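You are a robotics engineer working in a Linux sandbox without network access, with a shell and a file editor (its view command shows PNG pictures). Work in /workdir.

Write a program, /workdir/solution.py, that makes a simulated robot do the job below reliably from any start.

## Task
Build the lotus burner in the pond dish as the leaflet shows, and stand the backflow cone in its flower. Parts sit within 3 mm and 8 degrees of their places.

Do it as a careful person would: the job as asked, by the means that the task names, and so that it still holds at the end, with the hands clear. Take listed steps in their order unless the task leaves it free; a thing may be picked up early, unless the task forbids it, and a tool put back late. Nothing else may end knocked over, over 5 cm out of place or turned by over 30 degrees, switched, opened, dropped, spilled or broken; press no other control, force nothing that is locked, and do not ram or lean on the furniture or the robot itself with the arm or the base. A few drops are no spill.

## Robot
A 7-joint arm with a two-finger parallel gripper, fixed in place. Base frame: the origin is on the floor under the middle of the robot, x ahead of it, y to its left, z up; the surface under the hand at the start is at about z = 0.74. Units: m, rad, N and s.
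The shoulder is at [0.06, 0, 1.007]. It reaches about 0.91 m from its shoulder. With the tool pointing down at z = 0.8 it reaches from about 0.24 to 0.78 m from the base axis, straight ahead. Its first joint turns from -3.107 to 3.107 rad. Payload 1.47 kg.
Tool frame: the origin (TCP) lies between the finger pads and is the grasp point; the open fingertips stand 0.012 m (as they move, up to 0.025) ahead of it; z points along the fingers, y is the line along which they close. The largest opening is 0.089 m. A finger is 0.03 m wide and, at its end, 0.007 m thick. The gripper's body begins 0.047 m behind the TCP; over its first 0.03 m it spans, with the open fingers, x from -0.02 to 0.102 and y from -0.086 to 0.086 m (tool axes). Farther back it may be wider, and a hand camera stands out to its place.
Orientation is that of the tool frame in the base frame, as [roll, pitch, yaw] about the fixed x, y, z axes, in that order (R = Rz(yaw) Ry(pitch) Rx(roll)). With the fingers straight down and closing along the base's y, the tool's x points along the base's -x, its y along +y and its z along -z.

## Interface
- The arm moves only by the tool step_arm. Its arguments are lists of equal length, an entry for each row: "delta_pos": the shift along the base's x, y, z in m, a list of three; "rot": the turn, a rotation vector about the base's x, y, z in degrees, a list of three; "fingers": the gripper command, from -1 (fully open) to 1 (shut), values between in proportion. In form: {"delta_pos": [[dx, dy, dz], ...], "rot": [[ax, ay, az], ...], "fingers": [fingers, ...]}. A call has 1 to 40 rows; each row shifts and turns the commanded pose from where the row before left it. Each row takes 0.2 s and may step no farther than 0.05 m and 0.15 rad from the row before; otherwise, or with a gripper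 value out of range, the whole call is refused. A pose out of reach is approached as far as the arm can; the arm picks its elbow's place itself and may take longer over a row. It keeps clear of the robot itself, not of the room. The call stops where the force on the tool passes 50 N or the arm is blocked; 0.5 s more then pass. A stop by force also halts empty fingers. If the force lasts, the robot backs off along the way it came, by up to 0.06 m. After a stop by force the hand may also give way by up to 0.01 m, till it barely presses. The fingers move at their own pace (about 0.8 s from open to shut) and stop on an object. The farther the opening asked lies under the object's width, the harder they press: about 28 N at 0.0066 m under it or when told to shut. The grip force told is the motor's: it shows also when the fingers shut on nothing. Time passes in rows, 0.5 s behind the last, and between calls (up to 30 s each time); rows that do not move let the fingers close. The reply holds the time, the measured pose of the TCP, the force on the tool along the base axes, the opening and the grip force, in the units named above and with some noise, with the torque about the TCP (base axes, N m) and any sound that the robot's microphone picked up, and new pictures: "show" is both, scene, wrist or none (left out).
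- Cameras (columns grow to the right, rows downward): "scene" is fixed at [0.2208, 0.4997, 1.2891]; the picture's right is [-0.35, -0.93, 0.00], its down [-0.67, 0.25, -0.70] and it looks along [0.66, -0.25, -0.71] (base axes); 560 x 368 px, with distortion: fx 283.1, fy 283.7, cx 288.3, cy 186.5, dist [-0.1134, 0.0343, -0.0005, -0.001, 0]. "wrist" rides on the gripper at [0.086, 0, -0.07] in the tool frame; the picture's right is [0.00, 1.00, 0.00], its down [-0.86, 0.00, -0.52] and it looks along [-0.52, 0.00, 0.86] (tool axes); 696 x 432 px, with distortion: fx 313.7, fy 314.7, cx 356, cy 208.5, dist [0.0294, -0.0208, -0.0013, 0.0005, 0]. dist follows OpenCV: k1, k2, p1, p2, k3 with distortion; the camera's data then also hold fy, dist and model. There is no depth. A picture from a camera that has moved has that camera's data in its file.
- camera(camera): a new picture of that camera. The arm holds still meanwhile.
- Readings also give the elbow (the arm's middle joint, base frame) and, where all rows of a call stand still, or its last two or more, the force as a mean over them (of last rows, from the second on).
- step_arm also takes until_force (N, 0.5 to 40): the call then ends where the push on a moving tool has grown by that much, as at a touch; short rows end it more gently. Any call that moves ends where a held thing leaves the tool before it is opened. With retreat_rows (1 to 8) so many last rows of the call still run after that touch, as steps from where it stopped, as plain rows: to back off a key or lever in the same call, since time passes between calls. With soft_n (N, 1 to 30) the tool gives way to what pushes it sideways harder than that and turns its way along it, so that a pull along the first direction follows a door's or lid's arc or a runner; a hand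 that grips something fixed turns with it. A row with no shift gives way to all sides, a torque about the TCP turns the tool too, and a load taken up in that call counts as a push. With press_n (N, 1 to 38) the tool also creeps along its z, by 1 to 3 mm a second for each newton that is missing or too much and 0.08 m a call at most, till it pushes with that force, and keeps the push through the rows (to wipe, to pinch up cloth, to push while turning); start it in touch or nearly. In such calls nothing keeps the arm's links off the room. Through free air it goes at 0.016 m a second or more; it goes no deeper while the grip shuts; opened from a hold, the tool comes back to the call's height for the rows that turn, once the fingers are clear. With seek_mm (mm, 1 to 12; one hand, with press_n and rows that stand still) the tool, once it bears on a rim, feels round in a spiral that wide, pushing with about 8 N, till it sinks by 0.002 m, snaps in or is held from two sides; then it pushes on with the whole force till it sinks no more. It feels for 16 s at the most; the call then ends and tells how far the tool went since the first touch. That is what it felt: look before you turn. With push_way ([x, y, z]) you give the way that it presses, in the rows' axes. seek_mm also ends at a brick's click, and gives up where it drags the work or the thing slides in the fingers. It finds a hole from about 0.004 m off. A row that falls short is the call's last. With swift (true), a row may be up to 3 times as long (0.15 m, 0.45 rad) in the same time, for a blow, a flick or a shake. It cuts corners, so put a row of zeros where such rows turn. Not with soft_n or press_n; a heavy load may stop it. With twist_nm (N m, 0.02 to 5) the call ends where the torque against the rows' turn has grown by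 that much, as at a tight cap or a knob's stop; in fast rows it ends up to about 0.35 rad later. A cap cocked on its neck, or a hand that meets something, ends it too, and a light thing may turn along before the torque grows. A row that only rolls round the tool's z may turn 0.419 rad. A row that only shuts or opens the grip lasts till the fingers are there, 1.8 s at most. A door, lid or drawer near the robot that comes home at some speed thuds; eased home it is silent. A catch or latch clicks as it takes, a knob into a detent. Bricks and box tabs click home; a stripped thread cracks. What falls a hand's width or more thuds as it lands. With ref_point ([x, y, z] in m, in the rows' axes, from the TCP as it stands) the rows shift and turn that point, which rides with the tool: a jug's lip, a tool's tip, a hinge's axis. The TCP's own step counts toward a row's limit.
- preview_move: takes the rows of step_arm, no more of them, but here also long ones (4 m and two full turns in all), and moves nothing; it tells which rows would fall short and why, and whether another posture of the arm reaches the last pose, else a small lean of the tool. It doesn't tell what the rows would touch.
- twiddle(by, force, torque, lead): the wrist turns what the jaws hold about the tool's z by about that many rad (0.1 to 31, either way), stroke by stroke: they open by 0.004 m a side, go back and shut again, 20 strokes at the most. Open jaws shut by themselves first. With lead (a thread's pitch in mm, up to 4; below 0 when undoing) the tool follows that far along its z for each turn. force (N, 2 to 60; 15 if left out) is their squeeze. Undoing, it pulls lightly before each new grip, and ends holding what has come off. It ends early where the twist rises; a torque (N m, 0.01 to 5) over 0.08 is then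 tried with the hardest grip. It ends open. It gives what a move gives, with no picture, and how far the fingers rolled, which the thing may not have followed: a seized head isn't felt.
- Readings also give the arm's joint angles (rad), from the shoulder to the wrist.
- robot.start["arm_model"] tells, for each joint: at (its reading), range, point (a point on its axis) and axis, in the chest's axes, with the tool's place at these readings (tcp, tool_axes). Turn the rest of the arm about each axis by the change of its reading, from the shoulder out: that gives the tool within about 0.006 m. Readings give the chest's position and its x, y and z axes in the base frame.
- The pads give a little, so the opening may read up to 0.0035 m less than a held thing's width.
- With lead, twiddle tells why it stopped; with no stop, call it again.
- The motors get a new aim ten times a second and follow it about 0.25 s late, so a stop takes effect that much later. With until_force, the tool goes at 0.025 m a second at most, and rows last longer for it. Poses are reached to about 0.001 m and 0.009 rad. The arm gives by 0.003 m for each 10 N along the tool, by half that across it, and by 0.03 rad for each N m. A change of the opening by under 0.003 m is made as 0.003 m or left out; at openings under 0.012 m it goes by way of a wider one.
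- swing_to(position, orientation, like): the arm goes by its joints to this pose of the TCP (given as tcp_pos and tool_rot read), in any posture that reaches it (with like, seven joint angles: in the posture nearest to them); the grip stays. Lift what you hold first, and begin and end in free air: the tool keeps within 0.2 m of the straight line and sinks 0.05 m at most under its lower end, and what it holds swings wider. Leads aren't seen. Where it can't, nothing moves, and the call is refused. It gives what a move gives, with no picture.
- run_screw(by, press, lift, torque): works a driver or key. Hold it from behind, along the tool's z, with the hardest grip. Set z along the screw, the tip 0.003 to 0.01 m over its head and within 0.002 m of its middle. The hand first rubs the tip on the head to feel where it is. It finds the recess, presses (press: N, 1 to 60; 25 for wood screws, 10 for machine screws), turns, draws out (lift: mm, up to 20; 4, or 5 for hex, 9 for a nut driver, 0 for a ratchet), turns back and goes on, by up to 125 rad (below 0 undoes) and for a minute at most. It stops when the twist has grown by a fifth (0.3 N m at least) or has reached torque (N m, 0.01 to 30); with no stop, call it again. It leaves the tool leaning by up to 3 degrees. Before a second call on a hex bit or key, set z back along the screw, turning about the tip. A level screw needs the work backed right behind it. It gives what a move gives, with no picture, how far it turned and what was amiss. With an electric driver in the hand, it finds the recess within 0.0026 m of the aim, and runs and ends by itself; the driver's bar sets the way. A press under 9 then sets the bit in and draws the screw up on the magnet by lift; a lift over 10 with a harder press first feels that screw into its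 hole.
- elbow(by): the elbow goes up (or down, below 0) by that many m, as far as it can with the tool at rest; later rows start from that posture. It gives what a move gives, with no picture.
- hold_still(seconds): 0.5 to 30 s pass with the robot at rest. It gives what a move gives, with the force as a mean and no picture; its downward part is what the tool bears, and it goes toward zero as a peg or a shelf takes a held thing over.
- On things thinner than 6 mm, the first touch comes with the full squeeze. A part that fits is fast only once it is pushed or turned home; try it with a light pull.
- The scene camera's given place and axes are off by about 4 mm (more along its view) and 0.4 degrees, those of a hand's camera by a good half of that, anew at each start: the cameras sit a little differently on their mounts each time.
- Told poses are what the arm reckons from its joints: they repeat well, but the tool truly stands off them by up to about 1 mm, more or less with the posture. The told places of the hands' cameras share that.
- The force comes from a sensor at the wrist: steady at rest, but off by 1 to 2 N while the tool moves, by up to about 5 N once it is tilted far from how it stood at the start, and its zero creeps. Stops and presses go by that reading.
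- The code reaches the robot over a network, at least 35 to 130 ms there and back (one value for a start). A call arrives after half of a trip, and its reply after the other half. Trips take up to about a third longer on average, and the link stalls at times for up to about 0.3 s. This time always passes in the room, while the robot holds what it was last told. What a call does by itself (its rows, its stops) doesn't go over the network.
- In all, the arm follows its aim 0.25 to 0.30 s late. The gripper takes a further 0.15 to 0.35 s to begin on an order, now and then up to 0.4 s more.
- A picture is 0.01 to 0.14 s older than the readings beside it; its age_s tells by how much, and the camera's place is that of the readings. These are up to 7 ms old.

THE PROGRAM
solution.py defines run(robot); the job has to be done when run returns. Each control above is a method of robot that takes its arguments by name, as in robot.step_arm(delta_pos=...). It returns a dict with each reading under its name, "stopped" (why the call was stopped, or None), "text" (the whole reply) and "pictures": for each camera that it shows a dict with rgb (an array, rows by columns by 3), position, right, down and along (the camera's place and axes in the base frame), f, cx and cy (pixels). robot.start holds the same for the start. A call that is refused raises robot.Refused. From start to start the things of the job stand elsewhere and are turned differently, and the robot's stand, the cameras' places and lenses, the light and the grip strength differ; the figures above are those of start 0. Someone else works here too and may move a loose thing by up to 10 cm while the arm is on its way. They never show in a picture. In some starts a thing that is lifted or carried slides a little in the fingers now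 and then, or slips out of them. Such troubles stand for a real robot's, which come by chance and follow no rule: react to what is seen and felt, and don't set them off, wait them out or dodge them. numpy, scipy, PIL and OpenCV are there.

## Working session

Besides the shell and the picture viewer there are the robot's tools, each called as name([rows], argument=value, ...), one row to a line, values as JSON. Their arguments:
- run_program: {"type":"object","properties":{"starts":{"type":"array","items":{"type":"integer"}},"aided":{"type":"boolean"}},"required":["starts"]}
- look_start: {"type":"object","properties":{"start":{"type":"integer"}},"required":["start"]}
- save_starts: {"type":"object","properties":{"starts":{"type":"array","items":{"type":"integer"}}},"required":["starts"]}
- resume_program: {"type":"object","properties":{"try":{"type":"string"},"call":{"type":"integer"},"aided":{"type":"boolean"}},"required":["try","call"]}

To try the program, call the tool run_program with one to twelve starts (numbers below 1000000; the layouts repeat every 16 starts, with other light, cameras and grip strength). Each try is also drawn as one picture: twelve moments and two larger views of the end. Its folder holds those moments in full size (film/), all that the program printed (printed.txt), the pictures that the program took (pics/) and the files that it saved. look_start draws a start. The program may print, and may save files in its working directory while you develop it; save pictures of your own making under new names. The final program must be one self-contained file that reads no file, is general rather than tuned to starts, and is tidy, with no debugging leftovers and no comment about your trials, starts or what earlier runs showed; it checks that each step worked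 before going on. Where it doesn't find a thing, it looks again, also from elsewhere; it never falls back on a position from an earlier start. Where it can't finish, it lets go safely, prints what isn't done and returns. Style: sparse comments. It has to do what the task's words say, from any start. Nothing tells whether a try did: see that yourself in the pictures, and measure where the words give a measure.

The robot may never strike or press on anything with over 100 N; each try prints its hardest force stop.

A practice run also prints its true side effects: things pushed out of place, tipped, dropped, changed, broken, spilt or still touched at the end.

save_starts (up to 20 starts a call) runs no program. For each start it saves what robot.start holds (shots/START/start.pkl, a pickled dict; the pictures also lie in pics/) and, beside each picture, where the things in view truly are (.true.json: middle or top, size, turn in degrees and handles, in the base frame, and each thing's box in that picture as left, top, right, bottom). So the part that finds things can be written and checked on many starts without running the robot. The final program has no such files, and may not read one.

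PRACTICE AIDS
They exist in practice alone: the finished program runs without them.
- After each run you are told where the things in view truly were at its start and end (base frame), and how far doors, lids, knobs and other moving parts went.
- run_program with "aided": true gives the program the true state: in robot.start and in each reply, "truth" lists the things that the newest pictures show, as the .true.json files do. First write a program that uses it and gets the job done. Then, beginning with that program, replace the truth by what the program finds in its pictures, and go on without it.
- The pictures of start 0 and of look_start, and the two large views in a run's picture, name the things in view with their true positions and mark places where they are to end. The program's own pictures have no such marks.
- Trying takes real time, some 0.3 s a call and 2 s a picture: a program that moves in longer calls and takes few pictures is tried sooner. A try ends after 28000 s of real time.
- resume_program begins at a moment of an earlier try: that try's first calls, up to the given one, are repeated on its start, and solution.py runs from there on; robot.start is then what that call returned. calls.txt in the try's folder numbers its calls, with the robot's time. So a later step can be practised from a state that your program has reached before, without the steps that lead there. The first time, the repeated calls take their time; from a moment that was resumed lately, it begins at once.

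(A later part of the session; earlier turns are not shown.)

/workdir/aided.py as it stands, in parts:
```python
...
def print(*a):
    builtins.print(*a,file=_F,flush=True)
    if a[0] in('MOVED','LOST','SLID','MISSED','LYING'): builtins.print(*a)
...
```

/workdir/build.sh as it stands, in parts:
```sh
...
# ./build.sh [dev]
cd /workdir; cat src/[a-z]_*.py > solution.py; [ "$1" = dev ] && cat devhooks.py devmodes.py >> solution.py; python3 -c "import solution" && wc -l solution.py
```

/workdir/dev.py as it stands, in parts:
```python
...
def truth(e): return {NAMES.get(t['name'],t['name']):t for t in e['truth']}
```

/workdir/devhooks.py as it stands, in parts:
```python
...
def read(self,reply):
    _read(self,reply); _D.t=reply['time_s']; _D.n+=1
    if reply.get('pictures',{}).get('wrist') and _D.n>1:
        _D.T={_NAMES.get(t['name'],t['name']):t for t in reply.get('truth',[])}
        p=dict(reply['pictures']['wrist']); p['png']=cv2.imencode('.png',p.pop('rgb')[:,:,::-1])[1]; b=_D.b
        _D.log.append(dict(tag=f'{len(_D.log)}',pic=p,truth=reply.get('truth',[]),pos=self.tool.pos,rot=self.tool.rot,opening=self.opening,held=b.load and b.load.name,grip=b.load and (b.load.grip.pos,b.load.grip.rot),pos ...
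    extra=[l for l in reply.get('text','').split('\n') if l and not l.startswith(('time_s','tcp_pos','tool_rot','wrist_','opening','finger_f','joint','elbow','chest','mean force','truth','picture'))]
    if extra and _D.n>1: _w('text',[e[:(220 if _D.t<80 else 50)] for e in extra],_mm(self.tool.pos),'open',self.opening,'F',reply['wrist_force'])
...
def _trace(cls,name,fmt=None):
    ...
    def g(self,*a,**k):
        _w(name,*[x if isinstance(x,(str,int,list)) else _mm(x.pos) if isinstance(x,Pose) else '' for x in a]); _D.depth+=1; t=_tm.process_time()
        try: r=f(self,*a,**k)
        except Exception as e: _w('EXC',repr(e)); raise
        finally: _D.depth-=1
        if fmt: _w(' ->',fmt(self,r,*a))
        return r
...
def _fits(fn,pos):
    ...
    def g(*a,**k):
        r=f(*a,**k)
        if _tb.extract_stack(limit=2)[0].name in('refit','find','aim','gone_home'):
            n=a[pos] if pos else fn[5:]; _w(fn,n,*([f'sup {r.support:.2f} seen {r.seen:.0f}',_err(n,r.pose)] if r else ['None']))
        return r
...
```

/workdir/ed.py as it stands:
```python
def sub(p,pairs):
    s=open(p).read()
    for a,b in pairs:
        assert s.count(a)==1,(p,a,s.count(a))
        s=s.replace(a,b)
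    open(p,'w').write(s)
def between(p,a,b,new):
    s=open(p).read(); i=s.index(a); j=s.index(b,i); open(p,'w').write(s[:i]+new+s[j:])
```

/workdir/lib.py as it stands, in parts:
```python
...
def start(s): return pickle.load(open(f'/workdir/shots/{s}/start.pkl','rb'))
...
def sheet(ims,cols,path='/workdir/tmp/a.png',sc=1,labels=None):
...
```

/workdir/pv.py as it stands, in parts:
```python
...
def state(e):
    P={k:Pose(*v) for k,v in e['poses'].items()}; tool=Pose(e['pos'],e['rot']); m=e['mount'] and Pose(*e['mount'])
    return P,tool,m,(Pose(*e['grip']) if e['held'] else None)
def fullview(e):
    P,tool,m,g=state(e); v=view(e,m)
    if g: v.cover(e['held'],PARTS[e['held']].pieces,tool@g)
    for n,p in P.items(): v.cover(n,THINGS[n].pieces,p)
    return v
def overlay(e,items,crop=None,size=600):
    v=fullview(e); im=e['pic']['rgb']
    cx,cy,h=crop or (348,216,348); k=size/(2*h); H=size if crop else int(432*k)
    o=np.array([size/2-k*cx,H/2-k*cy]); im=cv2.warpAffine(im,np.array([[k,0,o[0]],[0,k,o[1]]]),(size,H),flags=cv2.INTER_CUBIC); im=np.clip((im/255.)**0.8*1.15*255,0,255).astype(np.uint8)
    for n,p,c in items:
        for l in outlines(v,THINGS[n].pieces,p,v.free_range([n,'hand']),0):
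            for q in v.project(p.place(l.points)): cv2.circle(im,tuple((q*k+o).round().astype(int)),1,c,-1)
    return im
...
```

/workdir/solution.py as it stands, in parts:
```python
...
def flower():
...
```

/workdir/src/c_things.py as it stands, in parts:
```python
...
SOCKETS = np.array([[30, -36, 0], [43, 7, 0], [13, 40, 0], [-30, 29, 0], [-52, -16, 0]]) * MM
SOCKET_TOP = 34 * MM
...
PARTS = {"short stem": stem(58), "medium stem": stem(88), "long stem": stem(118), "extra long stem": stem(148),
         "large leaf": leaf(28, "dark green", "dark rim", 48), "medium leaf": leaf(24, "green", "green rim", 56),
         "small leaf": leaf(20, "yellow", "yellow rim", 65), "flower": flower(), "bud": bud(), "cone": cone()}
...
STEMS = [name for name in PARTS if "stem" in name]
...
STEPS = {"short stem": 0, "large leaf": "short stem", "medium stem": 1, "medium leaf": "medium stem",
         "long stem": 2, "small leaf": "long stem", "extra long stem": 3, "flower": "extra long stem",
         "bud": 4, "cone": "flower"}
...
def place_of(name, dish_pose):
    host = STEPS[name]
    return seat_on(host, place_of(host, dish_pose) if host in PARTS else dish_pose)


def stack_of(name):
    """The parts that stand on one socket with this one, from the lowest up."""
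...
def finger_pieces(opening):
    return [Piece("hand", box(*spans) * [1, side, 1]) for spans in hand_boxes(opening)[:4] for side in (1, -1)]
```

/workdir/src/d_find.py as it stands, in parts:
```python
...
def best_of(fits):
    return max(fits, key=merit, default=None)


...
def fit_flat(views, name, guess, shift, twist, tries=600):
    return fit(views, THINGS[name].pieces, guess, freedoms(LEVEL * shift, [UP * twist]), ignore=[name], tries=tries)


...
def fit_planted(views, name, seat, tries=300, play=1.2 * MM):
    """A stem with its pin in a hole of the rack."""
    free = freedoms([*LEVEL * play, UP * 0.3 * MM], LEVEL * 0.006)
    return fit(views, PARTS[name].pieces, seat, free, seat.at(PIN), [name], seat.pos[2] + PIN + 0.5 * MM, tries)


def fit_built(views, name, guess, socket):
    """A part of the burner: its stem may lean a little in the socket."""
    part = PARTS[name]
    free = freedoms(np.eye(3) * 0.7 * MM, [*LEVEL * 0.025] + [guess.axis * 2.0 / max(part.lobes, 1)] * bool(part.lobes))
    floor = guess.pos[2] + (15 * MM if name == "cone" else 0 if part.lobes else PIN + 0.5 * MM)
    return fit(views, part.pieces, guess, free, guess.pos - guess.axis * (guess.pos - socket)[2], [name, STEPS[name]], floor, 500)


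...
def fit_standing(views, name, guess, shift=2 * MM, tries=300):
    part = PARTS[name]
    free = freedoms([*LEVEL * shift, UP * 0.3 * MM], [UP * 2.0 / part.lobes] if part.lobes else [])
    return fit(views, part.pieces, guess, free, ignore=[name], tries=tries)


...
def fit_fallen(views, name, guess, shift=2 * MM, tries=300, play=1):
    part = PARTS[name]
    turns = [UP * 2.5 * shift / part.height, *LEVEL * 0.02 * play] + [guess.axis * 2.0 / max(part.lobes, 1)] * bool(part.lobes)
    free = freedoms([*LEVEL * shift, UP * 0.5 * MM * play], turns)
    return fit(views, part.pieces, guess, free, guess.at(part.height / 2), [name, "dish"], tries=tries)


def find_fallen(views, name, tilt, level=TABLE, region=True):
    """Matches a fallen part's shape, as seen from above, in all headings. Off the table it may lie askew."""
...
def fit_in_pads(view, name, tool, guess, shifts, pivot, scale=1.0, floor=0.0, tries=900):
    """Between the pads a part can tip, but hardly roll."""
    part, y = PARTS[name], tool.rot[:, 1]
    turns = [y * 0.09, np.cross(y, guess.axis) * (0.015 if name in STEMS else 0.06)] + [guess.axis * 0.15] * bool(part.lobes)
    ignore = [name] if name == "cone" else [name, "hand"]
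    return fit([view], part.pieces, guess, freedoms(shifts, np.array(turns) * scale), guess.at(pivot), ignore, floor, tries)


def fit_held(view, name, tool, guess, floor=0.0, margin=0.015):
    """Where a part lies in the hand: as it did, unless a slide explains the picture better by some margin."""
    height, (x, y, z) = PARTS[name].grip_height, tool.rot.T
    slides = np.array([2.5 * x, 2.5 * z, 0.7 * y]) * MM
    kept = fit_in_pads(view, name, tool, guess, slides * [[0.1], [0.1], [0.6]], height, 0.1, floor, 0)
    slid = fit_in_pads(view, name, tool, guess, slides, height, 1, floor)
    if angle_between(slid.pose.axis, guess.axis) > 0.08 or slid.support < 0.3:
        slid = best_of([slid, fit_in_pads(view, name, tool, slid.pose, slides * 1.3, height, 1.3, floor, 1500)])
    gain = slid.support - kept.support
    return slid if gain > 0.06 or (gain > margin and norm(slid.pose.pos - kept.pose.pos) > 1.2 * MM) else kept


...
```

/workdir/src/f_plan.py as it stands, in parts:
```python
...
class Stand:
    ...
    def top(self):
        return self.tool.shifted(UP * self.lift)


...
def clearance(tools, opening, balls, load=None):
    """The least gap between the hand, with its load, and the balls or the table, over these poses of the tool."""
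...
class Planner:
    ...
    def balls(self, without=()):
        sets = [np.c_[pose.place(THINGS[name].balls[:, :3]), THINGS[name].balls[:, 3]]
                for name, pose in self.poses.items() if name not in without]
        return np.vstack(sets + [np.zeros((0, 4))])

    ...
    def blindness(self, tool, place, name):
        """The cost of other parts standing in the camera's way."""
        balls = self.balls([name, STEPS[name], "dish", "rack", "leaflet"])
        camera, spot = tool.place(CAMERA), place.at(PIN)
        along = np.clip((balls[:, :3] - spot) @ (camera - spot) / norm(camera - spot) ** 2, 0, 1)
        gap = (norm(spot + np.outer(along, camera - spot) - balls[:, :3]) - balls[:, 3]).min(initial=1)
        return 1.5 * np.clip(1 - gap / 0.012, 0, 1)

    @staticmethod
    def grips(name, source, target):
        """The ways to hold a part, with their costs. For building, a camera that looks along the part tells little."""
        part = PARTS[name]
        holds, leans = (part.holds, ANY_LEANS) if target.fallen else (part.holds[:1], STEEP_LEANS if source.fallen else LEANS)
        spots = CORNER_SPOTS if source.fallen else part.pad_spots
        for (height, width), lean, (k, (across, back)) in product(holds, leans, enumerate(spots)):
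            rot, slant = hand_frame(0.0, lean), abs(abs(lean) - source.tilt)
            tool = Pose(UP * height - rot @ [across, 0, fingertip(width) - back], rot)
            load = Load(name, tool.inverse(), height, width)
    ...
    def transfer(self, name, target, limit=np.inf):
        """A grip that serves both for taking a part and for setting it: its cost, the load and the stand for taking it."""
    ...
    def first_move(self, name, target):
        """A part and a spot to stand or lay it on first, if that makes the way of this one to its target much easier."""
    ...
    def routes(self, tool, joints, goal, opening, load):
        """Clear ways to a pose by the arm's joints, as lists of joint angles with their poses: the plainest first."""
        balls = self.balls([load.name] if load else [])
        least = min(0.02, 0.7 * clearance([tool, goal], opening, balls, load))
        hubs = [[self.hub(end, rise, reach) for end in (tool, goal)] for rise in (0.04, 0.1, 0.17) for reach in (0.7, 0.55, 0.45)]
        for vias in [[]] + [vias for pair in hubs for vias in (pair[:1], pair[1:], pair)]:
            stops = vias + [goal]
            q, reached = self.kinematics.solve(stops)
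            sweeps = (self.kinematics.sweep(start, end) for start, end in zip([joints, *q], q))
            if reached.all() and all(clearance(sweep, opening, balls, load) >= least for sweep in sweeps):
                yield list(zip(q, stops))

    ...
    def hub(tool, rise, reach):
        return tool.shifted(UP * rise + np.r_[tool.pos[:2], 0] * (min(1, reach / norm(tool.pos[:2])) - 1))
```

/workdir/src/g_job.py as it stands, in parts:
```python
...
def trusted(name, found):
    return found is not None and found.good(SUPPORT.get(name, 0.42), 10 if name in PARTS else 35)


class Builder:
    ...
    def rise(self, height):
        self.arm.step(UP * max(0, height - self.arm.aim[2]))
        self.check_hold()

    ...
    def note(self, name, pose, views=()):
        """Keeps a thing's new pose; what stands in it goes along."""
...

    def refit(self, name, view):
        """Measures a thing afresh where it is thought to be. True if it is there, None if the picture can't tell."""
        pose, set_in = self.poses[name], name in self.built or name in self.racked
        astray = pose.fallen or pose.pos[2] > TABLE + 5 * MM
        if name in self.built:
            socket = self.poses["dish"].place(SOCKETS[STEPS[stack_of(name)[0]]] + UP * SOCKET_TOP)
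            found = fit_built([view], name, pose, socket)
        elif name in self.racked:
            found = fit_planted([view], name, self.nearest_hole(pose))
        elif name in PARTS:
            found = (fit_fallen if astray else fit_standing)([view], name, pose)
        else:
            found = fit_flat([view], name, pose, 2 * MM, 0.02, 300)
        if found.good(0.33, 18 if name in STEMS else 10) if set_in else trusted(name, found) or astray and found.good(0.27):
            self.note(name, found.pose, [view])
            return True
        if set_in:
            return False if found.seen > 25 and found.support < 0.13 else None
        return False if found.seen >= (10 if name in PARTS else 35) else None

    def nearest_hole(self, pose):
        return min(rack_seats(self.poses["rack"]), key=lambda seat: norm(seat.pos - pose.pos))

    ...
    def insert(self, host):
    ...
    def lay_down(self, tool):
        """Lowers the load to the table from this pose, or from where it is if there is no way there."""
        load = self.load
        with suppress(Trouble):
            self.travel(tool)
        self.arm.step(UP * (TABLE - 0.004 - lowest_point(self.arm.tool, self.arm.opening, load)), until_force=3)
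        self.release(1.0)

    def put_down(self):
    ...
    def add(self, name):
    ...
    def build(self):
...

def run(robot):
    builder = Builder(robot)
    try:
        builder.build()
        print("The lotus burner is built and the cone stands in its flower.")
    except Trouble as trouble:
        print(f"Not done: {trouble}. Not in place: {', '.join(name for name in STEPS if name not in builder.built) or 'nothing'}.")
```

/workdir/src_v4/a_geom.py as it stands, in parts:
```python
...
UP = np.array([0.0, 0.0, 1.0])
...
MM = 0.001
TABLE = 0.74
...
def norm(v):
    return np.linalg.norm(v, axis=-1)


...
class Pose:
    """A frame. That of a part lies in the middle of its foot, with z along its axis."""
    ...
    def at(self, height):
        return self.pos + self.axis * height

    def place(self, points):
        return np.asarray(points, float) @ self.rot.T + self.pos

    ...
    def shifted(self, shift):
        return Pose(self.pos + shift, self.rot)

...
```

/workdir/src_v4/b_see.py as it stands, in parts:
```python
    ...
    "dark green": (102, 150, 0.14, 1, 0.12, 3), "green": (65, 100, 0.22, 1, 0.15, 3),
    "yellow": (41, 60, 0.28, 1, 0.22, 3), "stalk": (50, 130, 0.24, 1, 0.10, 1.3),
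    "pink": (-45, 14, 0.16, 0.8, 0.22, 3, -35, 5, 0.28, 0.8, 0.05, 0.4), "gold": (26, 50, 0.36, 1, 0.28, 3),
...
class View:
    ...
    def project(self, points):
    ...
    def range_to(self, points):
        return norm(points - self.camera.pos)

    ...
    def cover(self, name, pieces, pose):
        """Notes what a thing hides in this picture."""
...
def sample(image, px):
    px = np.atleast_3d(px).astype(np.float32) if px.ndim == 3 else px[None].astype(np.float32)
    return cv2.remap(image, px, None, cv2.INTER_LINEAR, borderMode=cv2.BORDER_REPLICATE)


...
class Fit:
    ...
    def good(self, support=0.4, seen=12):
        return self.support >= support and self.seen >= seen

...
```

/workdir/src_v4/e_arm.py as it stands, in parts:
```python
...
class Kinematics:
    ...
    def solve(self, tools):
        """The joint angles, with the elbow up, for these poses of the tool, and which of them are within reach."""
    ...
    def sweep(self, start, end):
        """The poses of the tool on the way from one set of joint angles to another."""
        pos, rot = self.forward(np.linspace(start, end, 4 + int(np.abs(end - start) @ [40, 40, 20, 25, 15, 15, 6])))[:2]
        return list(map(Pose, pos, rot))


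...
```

View /workdir/tmp/a.png

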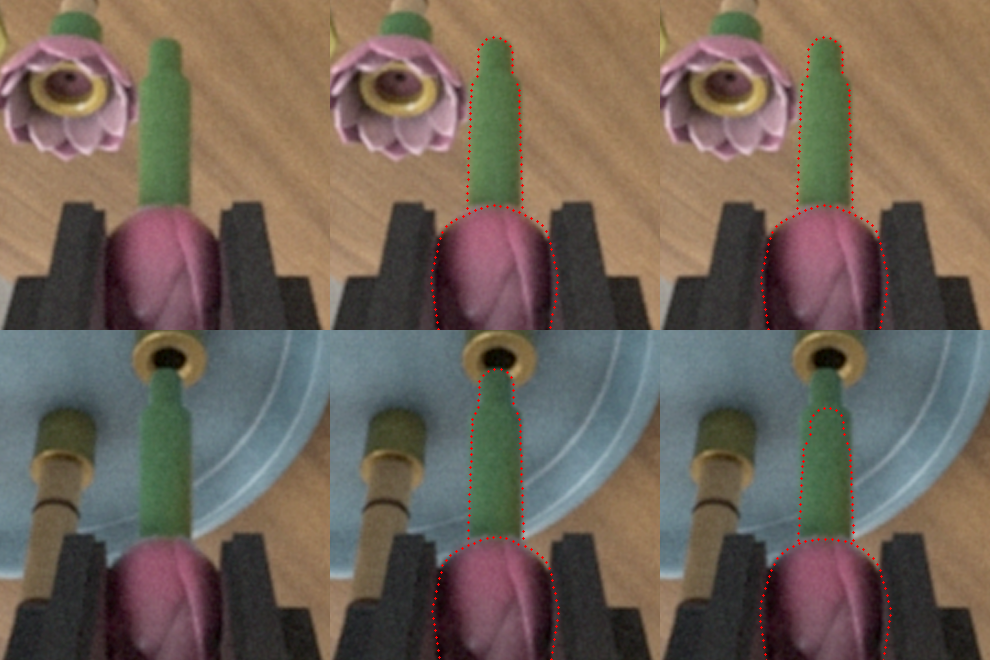

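```bash
cd /workdir && export OMP_NUM_THREADS=1 OPENBLAS_NUM_THREADS=1; cat > tmp/d.py <<'E'
import sys; sys.path.insert(0,'/workdir')
from pv import *
for d in sorted(glob.glob('runs/020_start*'))+['runs/022_start140']:
    L=log(d[5:]); I=[i for i,e in enumerate(L) if e['held']=='bud']; e=L[I[1]]; P,tool,m,g=state(e); v=fullview(e); p=tool@g; y=tool.rot[:,1]
    f=lambda q:np.round(np.median(sample(v.hsv,v.project(np.array(q)))[0],0),2).tolist()
    print(d[-3:],'pin',f([p.at(h) for h in(.005,.008,.011)]),'stalk',f([p.at(h) for h in(.02,.03,.04)]),'beside',f([p.at(h)+s*y*.011 for h in(.015,.02,.03) for s in(1,-1)]))
E
python3 tmp/d.py | sed 's/\(\.[0-9][0-9]\)[0-9]*/\1/g'
```

```text
124 pin [117.68, 0.36, 0.47] stalk [92.73, 0.46, 0.47] beside [160.21, 0.15, 0.68]
125 pin [115.22, 0.38, 0.85] stalk [106.52, 0.40, 0.85] beside [196.25, 0.25, 0.93]
126 pin [116.16, 0.37, 0.82] stalk [104.56, 0.40, 0.87] beside [197.47, 0.25, 0.93]
127 pin [107.56, 0.38, 0.37] stalk [83.66, 0.5, 0.41] beside [82.27, 0.11, 0.82]
128 pin [111.66, 0.37, 0.40] stalk [82.54, 0.46, 0.46] beside [46.31, 0.09, 1.55]
129 pin [98.73, 0.46, 0.52] stalk [87.01, 0.49, 0.56] beside [137.61, 0.11, 0.72]
130 pin [114.13, 0.38, 0.56] stalk [94.31, 0.44, 0.62] beside [167.02, 0.03, 1.60]
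131 pin [123.16, 0.36, 0.75] stalk [102.95, 0.43, 0.76] beside [199.75, 0.28, 0.77]
132 pin [114.37, 0.38, 0.80] stalk [105.37, 0.40, 0.87] beside [125.72, 0.30, 0.87]
133 pin [126.80, 0.34, 0.56] stalk [99.0, 0.40, 0.62] beside [197.28, 0.15, 0.93]
134 pin [107.41, 0.40, 0.62] stalk [95.29, 0.43, 0.69] beside [143.83, 0.14, 0.68]
135 pin [110.76, 0.37, 0.52] stalk [90.94, 0.46, 0.60] beside [157.14, 0.07, 0.97]
140 pin [125.73, 0.37, 0.62] stalk [124.02, 0.37, 0.64] beside [199.91, 0.25, 0.92]
```

```bash
cd /workdir && export OMP_NUM_THREADS=1 OPENBLAS_NUM_THREADS=1; sed -i 's/"stalk": (50, 130,/"stalk": (50, 148,/' src/b_see.py; cat > e_gain.py <<'E'
"""kept vs slid on all first-attempt held pictures"""
from pv import *
from multiprocessing import Pool
def one(d):
    L=log(d[5:]); R=[]; T=open(d+'/trace.txt').read().split('\n'); first=set(); pic=None; fresh=0
    for l in T:
        w=l.split()
        if len(w)<3: continue
        if w[2]=='PIC': pic=int(w[3])
        if w[2]=='set_on': fresh=1
        if w[2]=='gone_home' or w[2]=='EXC': fresh=0
        if w[2]=='fit_held' and fresh: first.add(pic)
    E=[Pose(*e['poses']['dish']).at(truth(e)['dish']['size'][2]/2)-truth(e)['dish']['centre'] for e in L if 'dish' in e['poses'] and 'dish' in truth(e)]; o=np.median(E,0)
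    for i in sorted(first):
        e=L[i]; n=e['held']; t=truth(e).get(n)
        if not t: continue
        P,tool,m,g=state(e); v=fullview(e); v.cover('hand',finger_pieces(e['opening']),tool); guess=tool@g
        x,y,z=tool.rot.T; slides=np.array([2.5*x,2.5*z,.7*y])*MM; h=PARTS[n].grip_height
        kept=fit_in_pads(v,n,tool,guess,slides*[[.1],[.1],[.6]],h,.1,0,0); slid=fit_held(v,n,tool,guess,margin=-1)
        er=lambda f:norm(f.pose.at(PARTS[n].height/2)-t['centre']-o)*1000+abs(np.degrees(f.pose.tilt)-t['tilt'])*PARTS[n].height/2*17.4
        R.append((d[5:],i,n,kept.support,slid.support-kept.support,norm(slid.pose.pos-kept.pose.pos)*1000,er(kept),er(slid)))
    return R
if __name__=='__main__':
    with Pool(2) as p: R=sum(p.map(one,sorted(glob.glob('runs/019_*')+glob.glob('runs/02[0-9]_*')),1),[])
    pickle.dump(R,open('tmp/gain.pkl','wb')); print(len(R))
    for r in sorted(R,key=lambda r:-r[5]):
        if r[4]>.015 and r[5]>2.5 or r[6]>4.5: print(r[0][2:],r[1],r[2][:10].ljust(10),'kept %.2f gain %.3f shift %.1f  err kept %.1f slid %.1f'%r[3:],'WORSE' if r[7]>r[6]+1 and r[4]>.015 else '')
E
timeout 570 python3 e_gain.py | sed 's/_start/ /' | head -70
```

```text
688
2 120 22 extra long kept 0.22 gain 0.198 shift 16.8  err kept 21.7 slid 3.5 
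9 120 22 extra long kept 0.22 gain 0.241 shift 15.9  err kept 21.2 slid 4.0 
2 140 91 bud        kept 0.48 gain 0.107 shift 9.3  err kept 11.1 slid 0.6 
2 140 100 bud        kept 0.49 gain 0.109 shift 9.2  err kept 10.5 slid 1.1 
2 141 15 short stem kept 0.16 gain 0.004 shift 7.2  err kept 22.0 slid 14.2 
2 118 87 small leaf kept 0.31 gain 0.148 shift 6.1  err kept 14.5 slid 8.5 
2 118 89 small leaf kept 0.42 gain -0.001 shift 5.5  err kept 5.9 slid 7.5 
9 112 43 small leaf kept 0.36 gain 0.167 shift 5.0  err kept 5.0 slid 0.5 
9 116 10 short stem kept 0.45 gain 0.074 shift 4.3  err kept 2.3 slid 2.9 
2 141 10 short stem kept 0.24 gain 0.023 shift 3.7  err kept 21.2 slid 18.0 
2 141 14 short stem kept 0.16 gain -0.005 shift 3.5  err kept 20.7 slid 17.7 
9 116 68 flower     kept 0.20 gain 0.081 shift 3.0  err kept 2.5 slid 3.1 
2 141 8 short stem kept 0.21 gain 0.063 shift 2.9  err kept 17.5 slid 19.3 WORSE
2 118 88 small leaf kept 0.36 gain 0.029 shift 2.8  err kept 7.9 slid 5.7 
2 141 9 short stem kept 0.27 gain 0.010 shift 2.7  err kept 19.6 slid 17.4 
2 140 61 small leaf kept 0.50 gain 0.028 shift 2.5  err kept 1.2 slid 2.2 WORSE
2 141 12 short stem kept 0.16 gain -0.013 shift 2.3  err kept 19.1 slid 15.0 
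2 141 11 short stem kept 0.26 gain 0.018 shift 2.0  err kept 19.3 slid 17.5 
2 141 13 short stem kept 0.16 gain 0.002 shift 1.3  err kept 19.8 slid 18.0 
2 141 71 short stem kept 0.55 gain 0.000 shift 0.0  err kept 89.3 slid 89.3 
2 141 72 short stem kept 0.43 gain 0.000 shift 0.0  err kept 90.0 slid 90.0 
2 141 77 short stem kept 0.61 gain 0.000 shift 0.0  err kept 91.4 slid 91.4 
2 141 78 short stem kept 0.60 gain 0.000 shift 0.0  err kept 91.7 slid 91.7 
```

```bash
cd /workdir && grep -h "fit_built cone" runs/022_start114/trace.txt | cut -c1-120; echo; grep -h "fit_built cone" runs/02[02]_start*/trace.txt runs/019_start*/trace.txt | grep "/[0-3]$\|/[0-3] " | awk '{print $6"/"$8}' | sort | tr '\n' ' '; echo; sed -n '/INJECT slip bud/,$p' runs/022_start139/trace.txt | grep -v "swing\|fit_flat\|forget\|PIC" | cut -c1-140 | awk '{$1=$1};1' | head -16; cat > tmp/d.py <<'E'
import sys; sys.path.insert(0,'/workdir')
from pv import *
ims=[]
for r,I in(('022_start114',(-2,-1)),('022_start113',(-2,-1))):
    L=log(r)
    for i in I:
        e=L[i]; P=state(L[-1])[0]; v=fullview(e); c=P['cone'].at(.015); ims.append(overlay(e,[('cone',P['cone'],(255,0,0))],(*v.project(c),.04*314/v.range_to(c)),280))
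sheet(ims,4,'tmp/a.png')
E
python3 tmp/d.py
```

```text
 301  504.4     fit_built cone sup 0.35 seen 12 err[-7.3 -5.2 1.8] tilt 2.2/84 BAD
 303  506.8   fit_built cone sup 0.36 seen 14 err[-8.2 -5.1 1.9] tilt 2.7/84 BAD

0.03/15 0.08/13 0.49/13 0.52/17 0.53/17 0.54/17 0.55/13 0.55/14 0.55/16 0.55/17 0.56/14 0.56/14 0.56/15 0.56/15 0.56/16 0.56/16 0.56/17 0.56/18 0.56/18 0.56/18 0.57/14 0.57/17 0.57/17 0.57/18 0.57/18 0.58/14 0.58/18 0.59/14 0.59/16 0.59/17 0.59/17 0.59/17 0.60/16 0.60/17 0.60/18 0.61/13 0.61/15 0.61/17 0.61/18 0.61/18 0.62/14 0.62/16 0.62/18 0.63/14 0.63/15 0.64/14 0.64/16 0.65/14 0.65/15 0.66/15 0.68/14 0.70/17 0.71/17 
272 463.0 INJECT slip bud@L
274 465.7 text ['stopped in row 1: the held thing left the tool; th'] [705.4 351.8 836.1] open 0.0 F [0.5, -0.3, 0.7]
274 465.7 EXC Trouble('the bud is not in the fingers')
274 465.7 add bud
274 465.7 locate bud
275 468.7 search_place bud
277 471.0 fit_built bud sup 0.03 seen 37 err[-49.3 -115.5 50.8] tilt 0.1/84 BAD
281 478.1 fit_built bud sup 0.03 seen 37 err[-48.7 -115.8 50.9] tilt 0.1/84 BAD
281 478.1 search_rack ['bud']
287 487.3 find_planted bud sup 0.02 seen 86 err[-181.0 129.3 37.4] tilt 0.0/84 BAD
287 487.3 search ['bud'] [<<run_path>.View object at 0x7fe8eb217610>, <<run_path>.View object at 0x7fe8e8ffc190>, <<run_path>.View obje
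[-0.99584724, -0.09104001, 0. ],
[ 0. , 0. , 1. ]])), Pose(pos=array([0.52204798, 0.42955938, 0.74 ]), rot=array([[ 0.48933132, -0.8720979
[ 0.87209796, 0.48933132, 0. ],
[ 0. , 0. , 1. ]]))]
295 500.3 find_loose bud sup 0.72 seen 247 err[0.3 -0.7 -0.4] tilt 84.8/84
```

View /workdir/tmp/a.png

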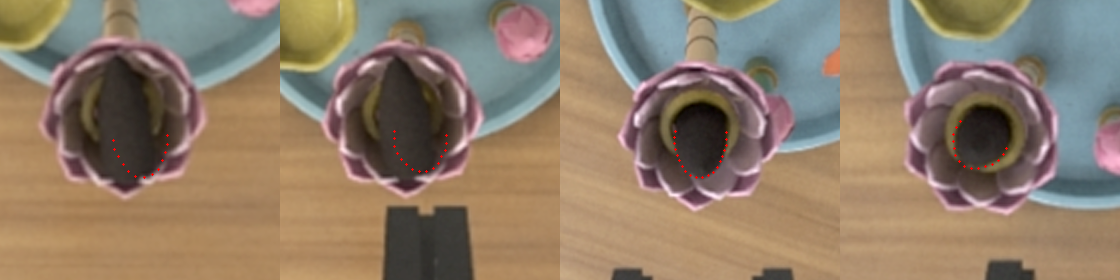

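```bash
cd /workdir && export OMP_NUM_THREADS=1 OPENBLAS_NUM_THREADS=1; python3 - <<'E'
from ed import *
between('src/g_job.py','    def refit(self','    def nearest_hole(','''    def measure(self, name, view):
        """A thing's fit where it is thought to be, and whether that is to be trusted."""
        pose = self.poses[name]
        if name in self.built:
            socket = self.poses["dish"].place(SOCKETS[STEPS[stack_of(name)[0]]] + UP * SOCKET_TOP)
            found = fit_built([view], name, pose, socket)
            return found, found.good(0.43 if name == "cone" else 0.33, 18 if name in STEMS else 10)
        if name in self.racked:
            found = fit_planted([view], name, self.nearest_hole(pose))
            return found, found.good(0.33, 18)
        if pose.fallen or pose.pos[2] > TABLE + 5 * MM:
            found = fit_fallen([view], name, pose)
            return found, found.good(0.27, 10)
        found = fit_standing([view], name, pose) if name in PARTS else fit_flat([view], name, pose, 2 * MM, 0.02, 300)
        return found, trusted(name, found)

    def refit(self, name, view):
        """Brings a thing's pose up to date. True if it is there, False if not, None if the picture can't tell."""
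        found, there = self.measure(name, view)
        if there:
            self.note(name, found.pose, [view])
            return True
        if name in self.built or name in self.racked:
            return False if found.seen > (10 if name == "cone" else 25) and found.support < 0.13 else None
        return False if found.seen >= (10 if name in PARTS else 35) else None

''')
sub('src/d_find.py',[('''        slid = best_of([slid, fit_in_pads(view, name, tool, slid.pose, slides * 1.3, height, 1.3, floor, 1500)])
''','''        starts = [slid.pose] + [guess.shifted(-guess.axis * drop) for drop in (0.008, 0.016) if name in STEMS]
        slid = best_of([slid] + [fit_in_pads(view, name, tool, start, slides * 1.3, height, 1.3, floor, 1500) for start in starts])
''')])
s=open('devhooks.py').read().replace("in('refit','find'","in('measure','find'").replace("x if isinstance(x,(str,int,list)) else","x if isinstance(x,(str,int)) or isinstance(x,list) and all(isinstance(y,str) for y in x) else")
open('devhooks.py','w').write(s)
E
cat > tmp/d.py <<'E'
import sys; sys.path.insert(0,'/workdir')
from pv import *
L=log('022_start139'); n='bud'; e=L[-1]; P,tool,m,g=state(e); P.pop(n,None)
f=find_fallen([fullview(x) for x in L[-3:]],n,PARTS[n].rest); P[n]=f.pose
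kin=Kinematics(lib.start(100)); pl=Planner(kin,P); pl.ground=[Pose(*v).pos[:2] for v in L[5]['poses'].values()]; tg=place_of(n,P['dish'])
o,spot=pl.first_move(n,tg); c,l,st=pl.transfer(n,spot or tg); print(o,spot and spot.fallen,c,st.lift,st.top.pos,st.top.axis,st.top.rot[:,0])
op=l.width+.014; B=pl.balls(); print('clear top',clearance([st.top],op,B)); qg=kin.solve([st.top])[0][0]; q0=kin.solve([tool])[0][0]; print(np.round(qg,2),np.round(q0,2))
for rise in(.04,.1,.17,.25):
    for reach in(.9,.7,.55,.45):
        h=pl.hub(st.top,rise,reach); q,ok=kin.solve([h]); print(rise,reach,ok[0],round(clearance(kin.sweep(q[0],qg),op,B),3),round(clearance(kin.sweep(q0,q[0]),op,B),3),end=' | ')
    print()
E
python3 tmp/d.py
```

```text
None None 9.034934745402996 0.065 [0.71191589 0.28254125 0.8358269 ] [-0.05026474  0.10211708 -0.99350166] [ 0.43875558 -0.89136923 -0.11381759]
clear top 0.028369902886678858
[0.37 1.11 0.   0.71 0.12 1.33 1.46] [-0.52 -0.25  0.    2.3   0.3   0.47 -0.45]
0.04 0.9 False 0.028 -0.005 | 0.04 0.7 True -0.011 -0.008 | 0.04 0.55 True -0.013 0.05 | 0.04 0.45 True -0.008 0.05 | 
0.1 0.9 False 0.027 0.015 | 0.1 0.7 True 0.009 0.007 | 0.1 0.55 True -0.001 0.05 | 0.1 0.45 True 0.002 0.05 | 
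0.17 0.9 False 0.024 0.05 | 0.17 0.7 True 0.018 0.05 | 0.17 0.55 True 0.009 0.05 | 0.17 0.45 True 0.009 0.05 | 
0.25 0.9 False 0.024 0.05 | 0.25 0.7 False 0.024 0.05 | 0.25 0.55 True 0.015 0.05 | 0.25 0.45 True 0.014 0.05 | 
```

```bash
cd /workdir && python3 - <<'E'
from ed import *
between('src/f_plan.py','        for vias in [[]] +','    @staticmethod\n    def hub(','''        ways = [[]] + [vias for pair in hubs for vias in (pair[:1], pair[1:], pair)]
        for gap, vias in product((least, least / 2), ways):
            stops = vias + [goal]
            q, reached = self.kinematics.solve(stops)
            sweeps = (self.kinematics.sweep(start, end) for start, end in zip([joints, *q], q))
            if reached.all() and all(clearance(sweep, opening, balls, load) >= gap for sweep in sweeps):
                yield list(zip(q, stops))

''')
between('src/g_job.py','def run(robot):','XXXX' if 0 else '        print(f"Not done','''def run(robot):
    builder = Builder(robot)
    try:
        builder.build()
        print("The lotus burner is built and the cone stands in its flower.")
    except Trouble as trouble:
''')
s=open('src/g_job.py').read(); s=s[:s.index('        print(f"Not done')]+'''        with suppress(Trouble):
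            builder.rise(1.03)
        left = ", ".join(name for name in STEPS if name not in builder.built)
        print(f"Not done: {trouble}. Not in place: {left or 'no part'}.")
'''
open('src/g_job.py','w').write(s)
E
./build.sh; awk 'length>120' solution.py | wc -l; python3 -c "import black" ; python3 -c "import pyflakes"; for f in src/*.py; do awk -v f=$f 'length>120{print f":"NR": "$0}' $f; done | cut -c5- | cut -c1-175
```

```text
1541 solution.py
58
b_see.py:14:     "dark rim": (48, 165, 0.04, 1, 0.10, 3), "green rim": (44, 125, 0.10, 1, 0.12, 3), "yellow rim": (36, 65, 0.18, 1, 0.18, 3),
b_see.py:107:         x, y = np.meshgrid(*[(np.arange(n) - c).astype(np.float32) / f for n, c, f in zip(self.size, self.centre, self.focal)])
b_see.py:111:         for outline, nearest, top in (hull for name, hulls in self.covers.items() if name not in ignore for hull in hulls):
b_see.py:115:                 hidden = cv2.fillConvexPoly(np.zeros(ranges[patch].shape, np.uint8), (outline - low).astype(np.int32), 1)
b_see.py:177:             if j != i and other.role == "solid" and in_front and piece.role in ("solid", "node") and other.colour != "glaze":
b_see.py:181:             found.append(Outline(view, piece, points[keep], normals[keep], piece.weight * min(1.0, marks[-1] / 3 / count)))
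b_see.py:226:             trials = np.r_[centres, centres[rng.integers(len(centres), size=tries)] + width * rng.normal(size=(tries, len(p)))]
b_see.py:238:             contrast, strength = line.view.evidence(px + along[..., None] * line.normals, line.normals, line.piece.colour)
b_see.py:240:             offsets = along[1:-1] + 0.25 * np.clip((after - before) / np.maximum(2 * here - before - after, 1e-6), -1, 1)
b_see.py:254:         return p + step, Fit(posed(p + step), backing @ weights / weights.sum(), weights.sum(), spread, pivot + (p + step) @ free[:, :3])
c_things.py:48:             balls.append(balls_of(ring(r - 1, z - 1, int(r)), 1) if r > 8 else balls_of([[0, 0, np.clip(z, r, heights[-1] - r)]], r))
c_things.py:76:     outer = np.array([(16, -7, 23.8), (16, 7, 23.8), (17.5, 0, 23.8), (20.8, -6.8, 30.7), (20.8, 6.8, 30.7), (22.7, 0, 37.2)])
c_things.py:78:     pieces = [Piece("stalk", lathe([(8.8, 0), (8.8, 17)])), Piece("pink", lathe([(12, 18), (17.6, 22.7), (17, 30)]), weight=0.6),
c_things.py:80:     pieces += [Piece("pink", (inner if k % 2 else outer) @ turn(UP * (0.06 + k * np.pi / 8)).T * MM, weight=0.6) for k in range(16)]
c_things.py:89:     return Part(pieces, pin + stalk + head, "pink", [(63, 21.3), (30, 10.6), (18, 10.6)], [(0, 12), (0, 7)], 84.5, push=4)
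c_things.py:103:         pieces += [Piece("brass", lathe([(8.8, 16), (8.8, 34)]) + socket), Piece("black", lathe([(4.2, 32.5)]) + socket, "inlay")]
c_things.py:119:     return Thing([Piece("paper", box((-210, 210), (0,), (3, 300)) @ back.T * MM)], balls_of(np.vstack([sheet, prop]), 14))
c_things.py:124:     shapes = [(np.array([(x, y, z) for y in (44.35, 46.4) for x, z in rim]), 1), (box((0, 14.2), (46.4, 52.9), (-24, 11.8)), 1),
c_things.py:176:         [(-59, -30), (-18, 18), (-127, -85)], [(72, 113), (-18, 18), (-103, -66)], [(30, 80), (-8, 8), (-135, -85)]]) * MM
d_find.py:47:     """The error of the camera's mount, from where the open fingers appear. The tool's pose is that of the last picture."""
d_find.py:52:     found = fit(views, open_fingers(), Pose(np.zeros(3)), freedoms(np.eye(3) * 0.002, np.eye(3) * 0.003), camera.pos, floor=-1)
d_find.py:66:         behind, before = (((np.abs(x) < 0.21) & (side * y > 0) & (side * y < 0.02)).astype(np.float32) for side in (1, -1))
d_find.py:85:             points = (centres[:, None] + ring(radius, 0, 8)).reshape(-1, 3) @ turn(np.outer(yaws, UP)).transpose(0, 2, 1) + rim.pos
d_find.py:119:     return fit(views, part.pieces, guess, free, guess.pos - guess.axis * (guess.pos - socket)[2], [name, STEPS[name]], floor, 500)
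d_find.py:130:     holes = max(permutations(range(len(seats)), len(names)), key=lambda holes: gains[range(len(names)), holes].sum(), default=())
d_find.py:150:     turns = [UP * 2.5 * shift / part.height, *LEVEL * 0.02 * play] + [guess.axis * 2.0 / max(part.lobes, 1)] * bool(part.lobes)
d_find.py:158:     solids = [(part.colour if "leaf" in name else piece.colour, piece.points) for piece in part.pieces if piece.role == "solid"]
d_find.py:162:     for heading in np.radians(np.arange(0, 180, 4) if name in STEMS else np.arange(0, 360, 15 if np.sin(tilt) > 0.1 else 130)):
d_find.py:163:         pose, shapes = part.lying(np.zeros(2), heading, tilt, level), {colour: np.zeros((91, 91), np.float32) for colour in maps}
d_find.py:165:             cv2.fillConvexPoly(shapes[colour], cv2.convexHull(np.round(pose.place(points)[:, :2] / CELL + 45).astype(np.int32)), 1)
d_find.py:167:         score = sum(cv2.filter2D(maps[colour], -1, shape - halos[colour] * shape.sum() / halos[colour].sum()) for colour, shape in shapes.items())
d_find.py:173:     found = best_of(fit_fallen(views, name, pose, 4 * MM, 150, 8 if raised else 1) for score, pose in matches if score > 0.05)
d_find.py:196:     turns = [y * 0.09, np.cross(y, guess.axis) * (0.015 if name in STEMS else 0.06)] + [guess.axis * 0.15] * bool(part.lobes)
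d_find.py:198:     return fit([view], part.pieces, guess, freedoms(shifts, np.array(turns) * scale), guess.at(pivot), ignore, floor, tries)
d_find.py:209:         slid = best_of([slid] + [fit_in_pads(view, name, tool, start, slides * 1.3, height, 1.3, floor, 1500) for start in starts])
e_arm.py:14:         self.tool = chest @ Pose(np.array(model["tcp"]), Rotation.from_matrix(np.array(model["tool_axes"]).T).as_matrix())
e_arm.py:37:             step = np.linalg.solve(jacobian @ jacobian.transpose(0, 2, 1) + 1e-4 * np.eye(6), jacobian @ error[..., None])[..., 0]
e_arm.py:40:         reached = (norm(error) < MM) & (np.abs(q[:, [4, 6]]).max(1) < 2.8) & (q[:, 3] > 0.6) & (q[:, 3] < 3.0) & (q[:, 5] > -1.55)
e_arm.py:44:         """For moves through these stages, each a list of poses: 0 if easy, more near the arm's limits, else infinite."""
e_arm.py:46:         excess = [2 * (np.abs(q[..., 6]) - 2), 6 * (0.45 - np.abs(q[..., 5])), 3 * (1 - q[..., 3]), 5 * (q[..., 3] - 2.7)]
e_arm.py:72:             self.read(self.robot.step_arm(delta_pos=np.outer(shares, shift).tolist(), rot=np.outer(shares, np.degrees(twist)).tolist(),
f_plan.py:93:         return [Stand(cost, first.turned(rot, middle), lift) for cost, rot in zip(0.3 * np.abs(YAWS) + 6 * top_away, turns)]
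f_plan.py:100:             strains = self.kinematics.strain([stand.tool for stand in stands], [stand.top.shifted(UP * 0.01) for stand in stands])
f_plan.py:108:                     cost += crowding(clearance(line[2:], opening + 0.006, balls)) + self.blindness(line[2], place, load.name)
f_plan.py:125:         holds, leans = (part.holds, ANY_LEANS) if target.fallen else (part.holds[:1], STEEP_LEANS if source.fallen else LEANS)
f_plan.py:137:         """A grip that serves both for taking a part and for setting it: its cost, the load and the stand for taking it."""
f_plan.py:155:         return [seat for seat in rack_seats(self.poses["rack"]) if all(norm(seat.pos - pose.pos) > 0.02 for pose in others)]
f_plan.py:161:         return sorted(spots, key=lambda spot: 0.2 * abs(norm(spot.pos[:2]) - 0.6) - min(0.15, norm(balls - spot.pos[:2]).min()))[:4]
f_plan.py:167:         """A part and a spot to stand or lay it on first, if that makes the way of this one to its target much easier."""
f_plan.py:171:             neighbours = [other for other in STEMS if other in self.poses and 0 < norm(self.poses[other].pos - source.pos) < 0.06]
f_plan.py:184:             return name, PARTS[name].lying(self.clearings(name)[0].pos[:2], 0, max(PARTS[name].rest, source.tilt - 1.35))
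f_plan.py:188:         """Poses of the tool from which the camera looks at a point, in the order of a cost of the tool's pose and the line of sight."""
f_plan.py:204:         hubs = [[self.hub(end, rise, reach) for end in (tool, goal)] for rise in (0.04, 0.1, 0.17) for reach in (0.7, 0.55, 0.45)]
g_job.py:115:         for tool in self.planner.viewpoints(rack.at(0.06), 0.3, (0.6, 0.8), lambda _, sight: -3 * abs(sight @ rack.rot[:, 1]))[:2]:
g_job.py:130:         for tool in self.planner.viewpoints(aim, 0.25, (0.4, 0.7), lambda tool, _: self.planner.blindness(tool, place, name))[:4:3]:
g_job.py:237:         load.grip = grip.turned(swing_between(grip.axis, unit(grip.axis * [1, 0, 1])), point).shifted(point * [0, -1, 0])
g_job.py:284:             if self.aim(host) and self.creep(self.tool_for(self.seat(host)).shifted(UP * stand.lift)) and self.insert(host):
g_job.py:389:         for tool in self.planner.viewpoints(self.poses["dish"].at(0.1), 0.3, (0.05, 0.25), lambda _, sight: 10 * sight[2])[:1]:Traceback (most recent call last):
  File "<string>", line 1, in <module>
    import black
ModuleNotFoundError: No module named 'black'
Traceback (most recent call last):
  File "<string>", line 1, in <module>
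    import pyflakes
ModuleNotFoundError: No module named 'pyflakes'
```

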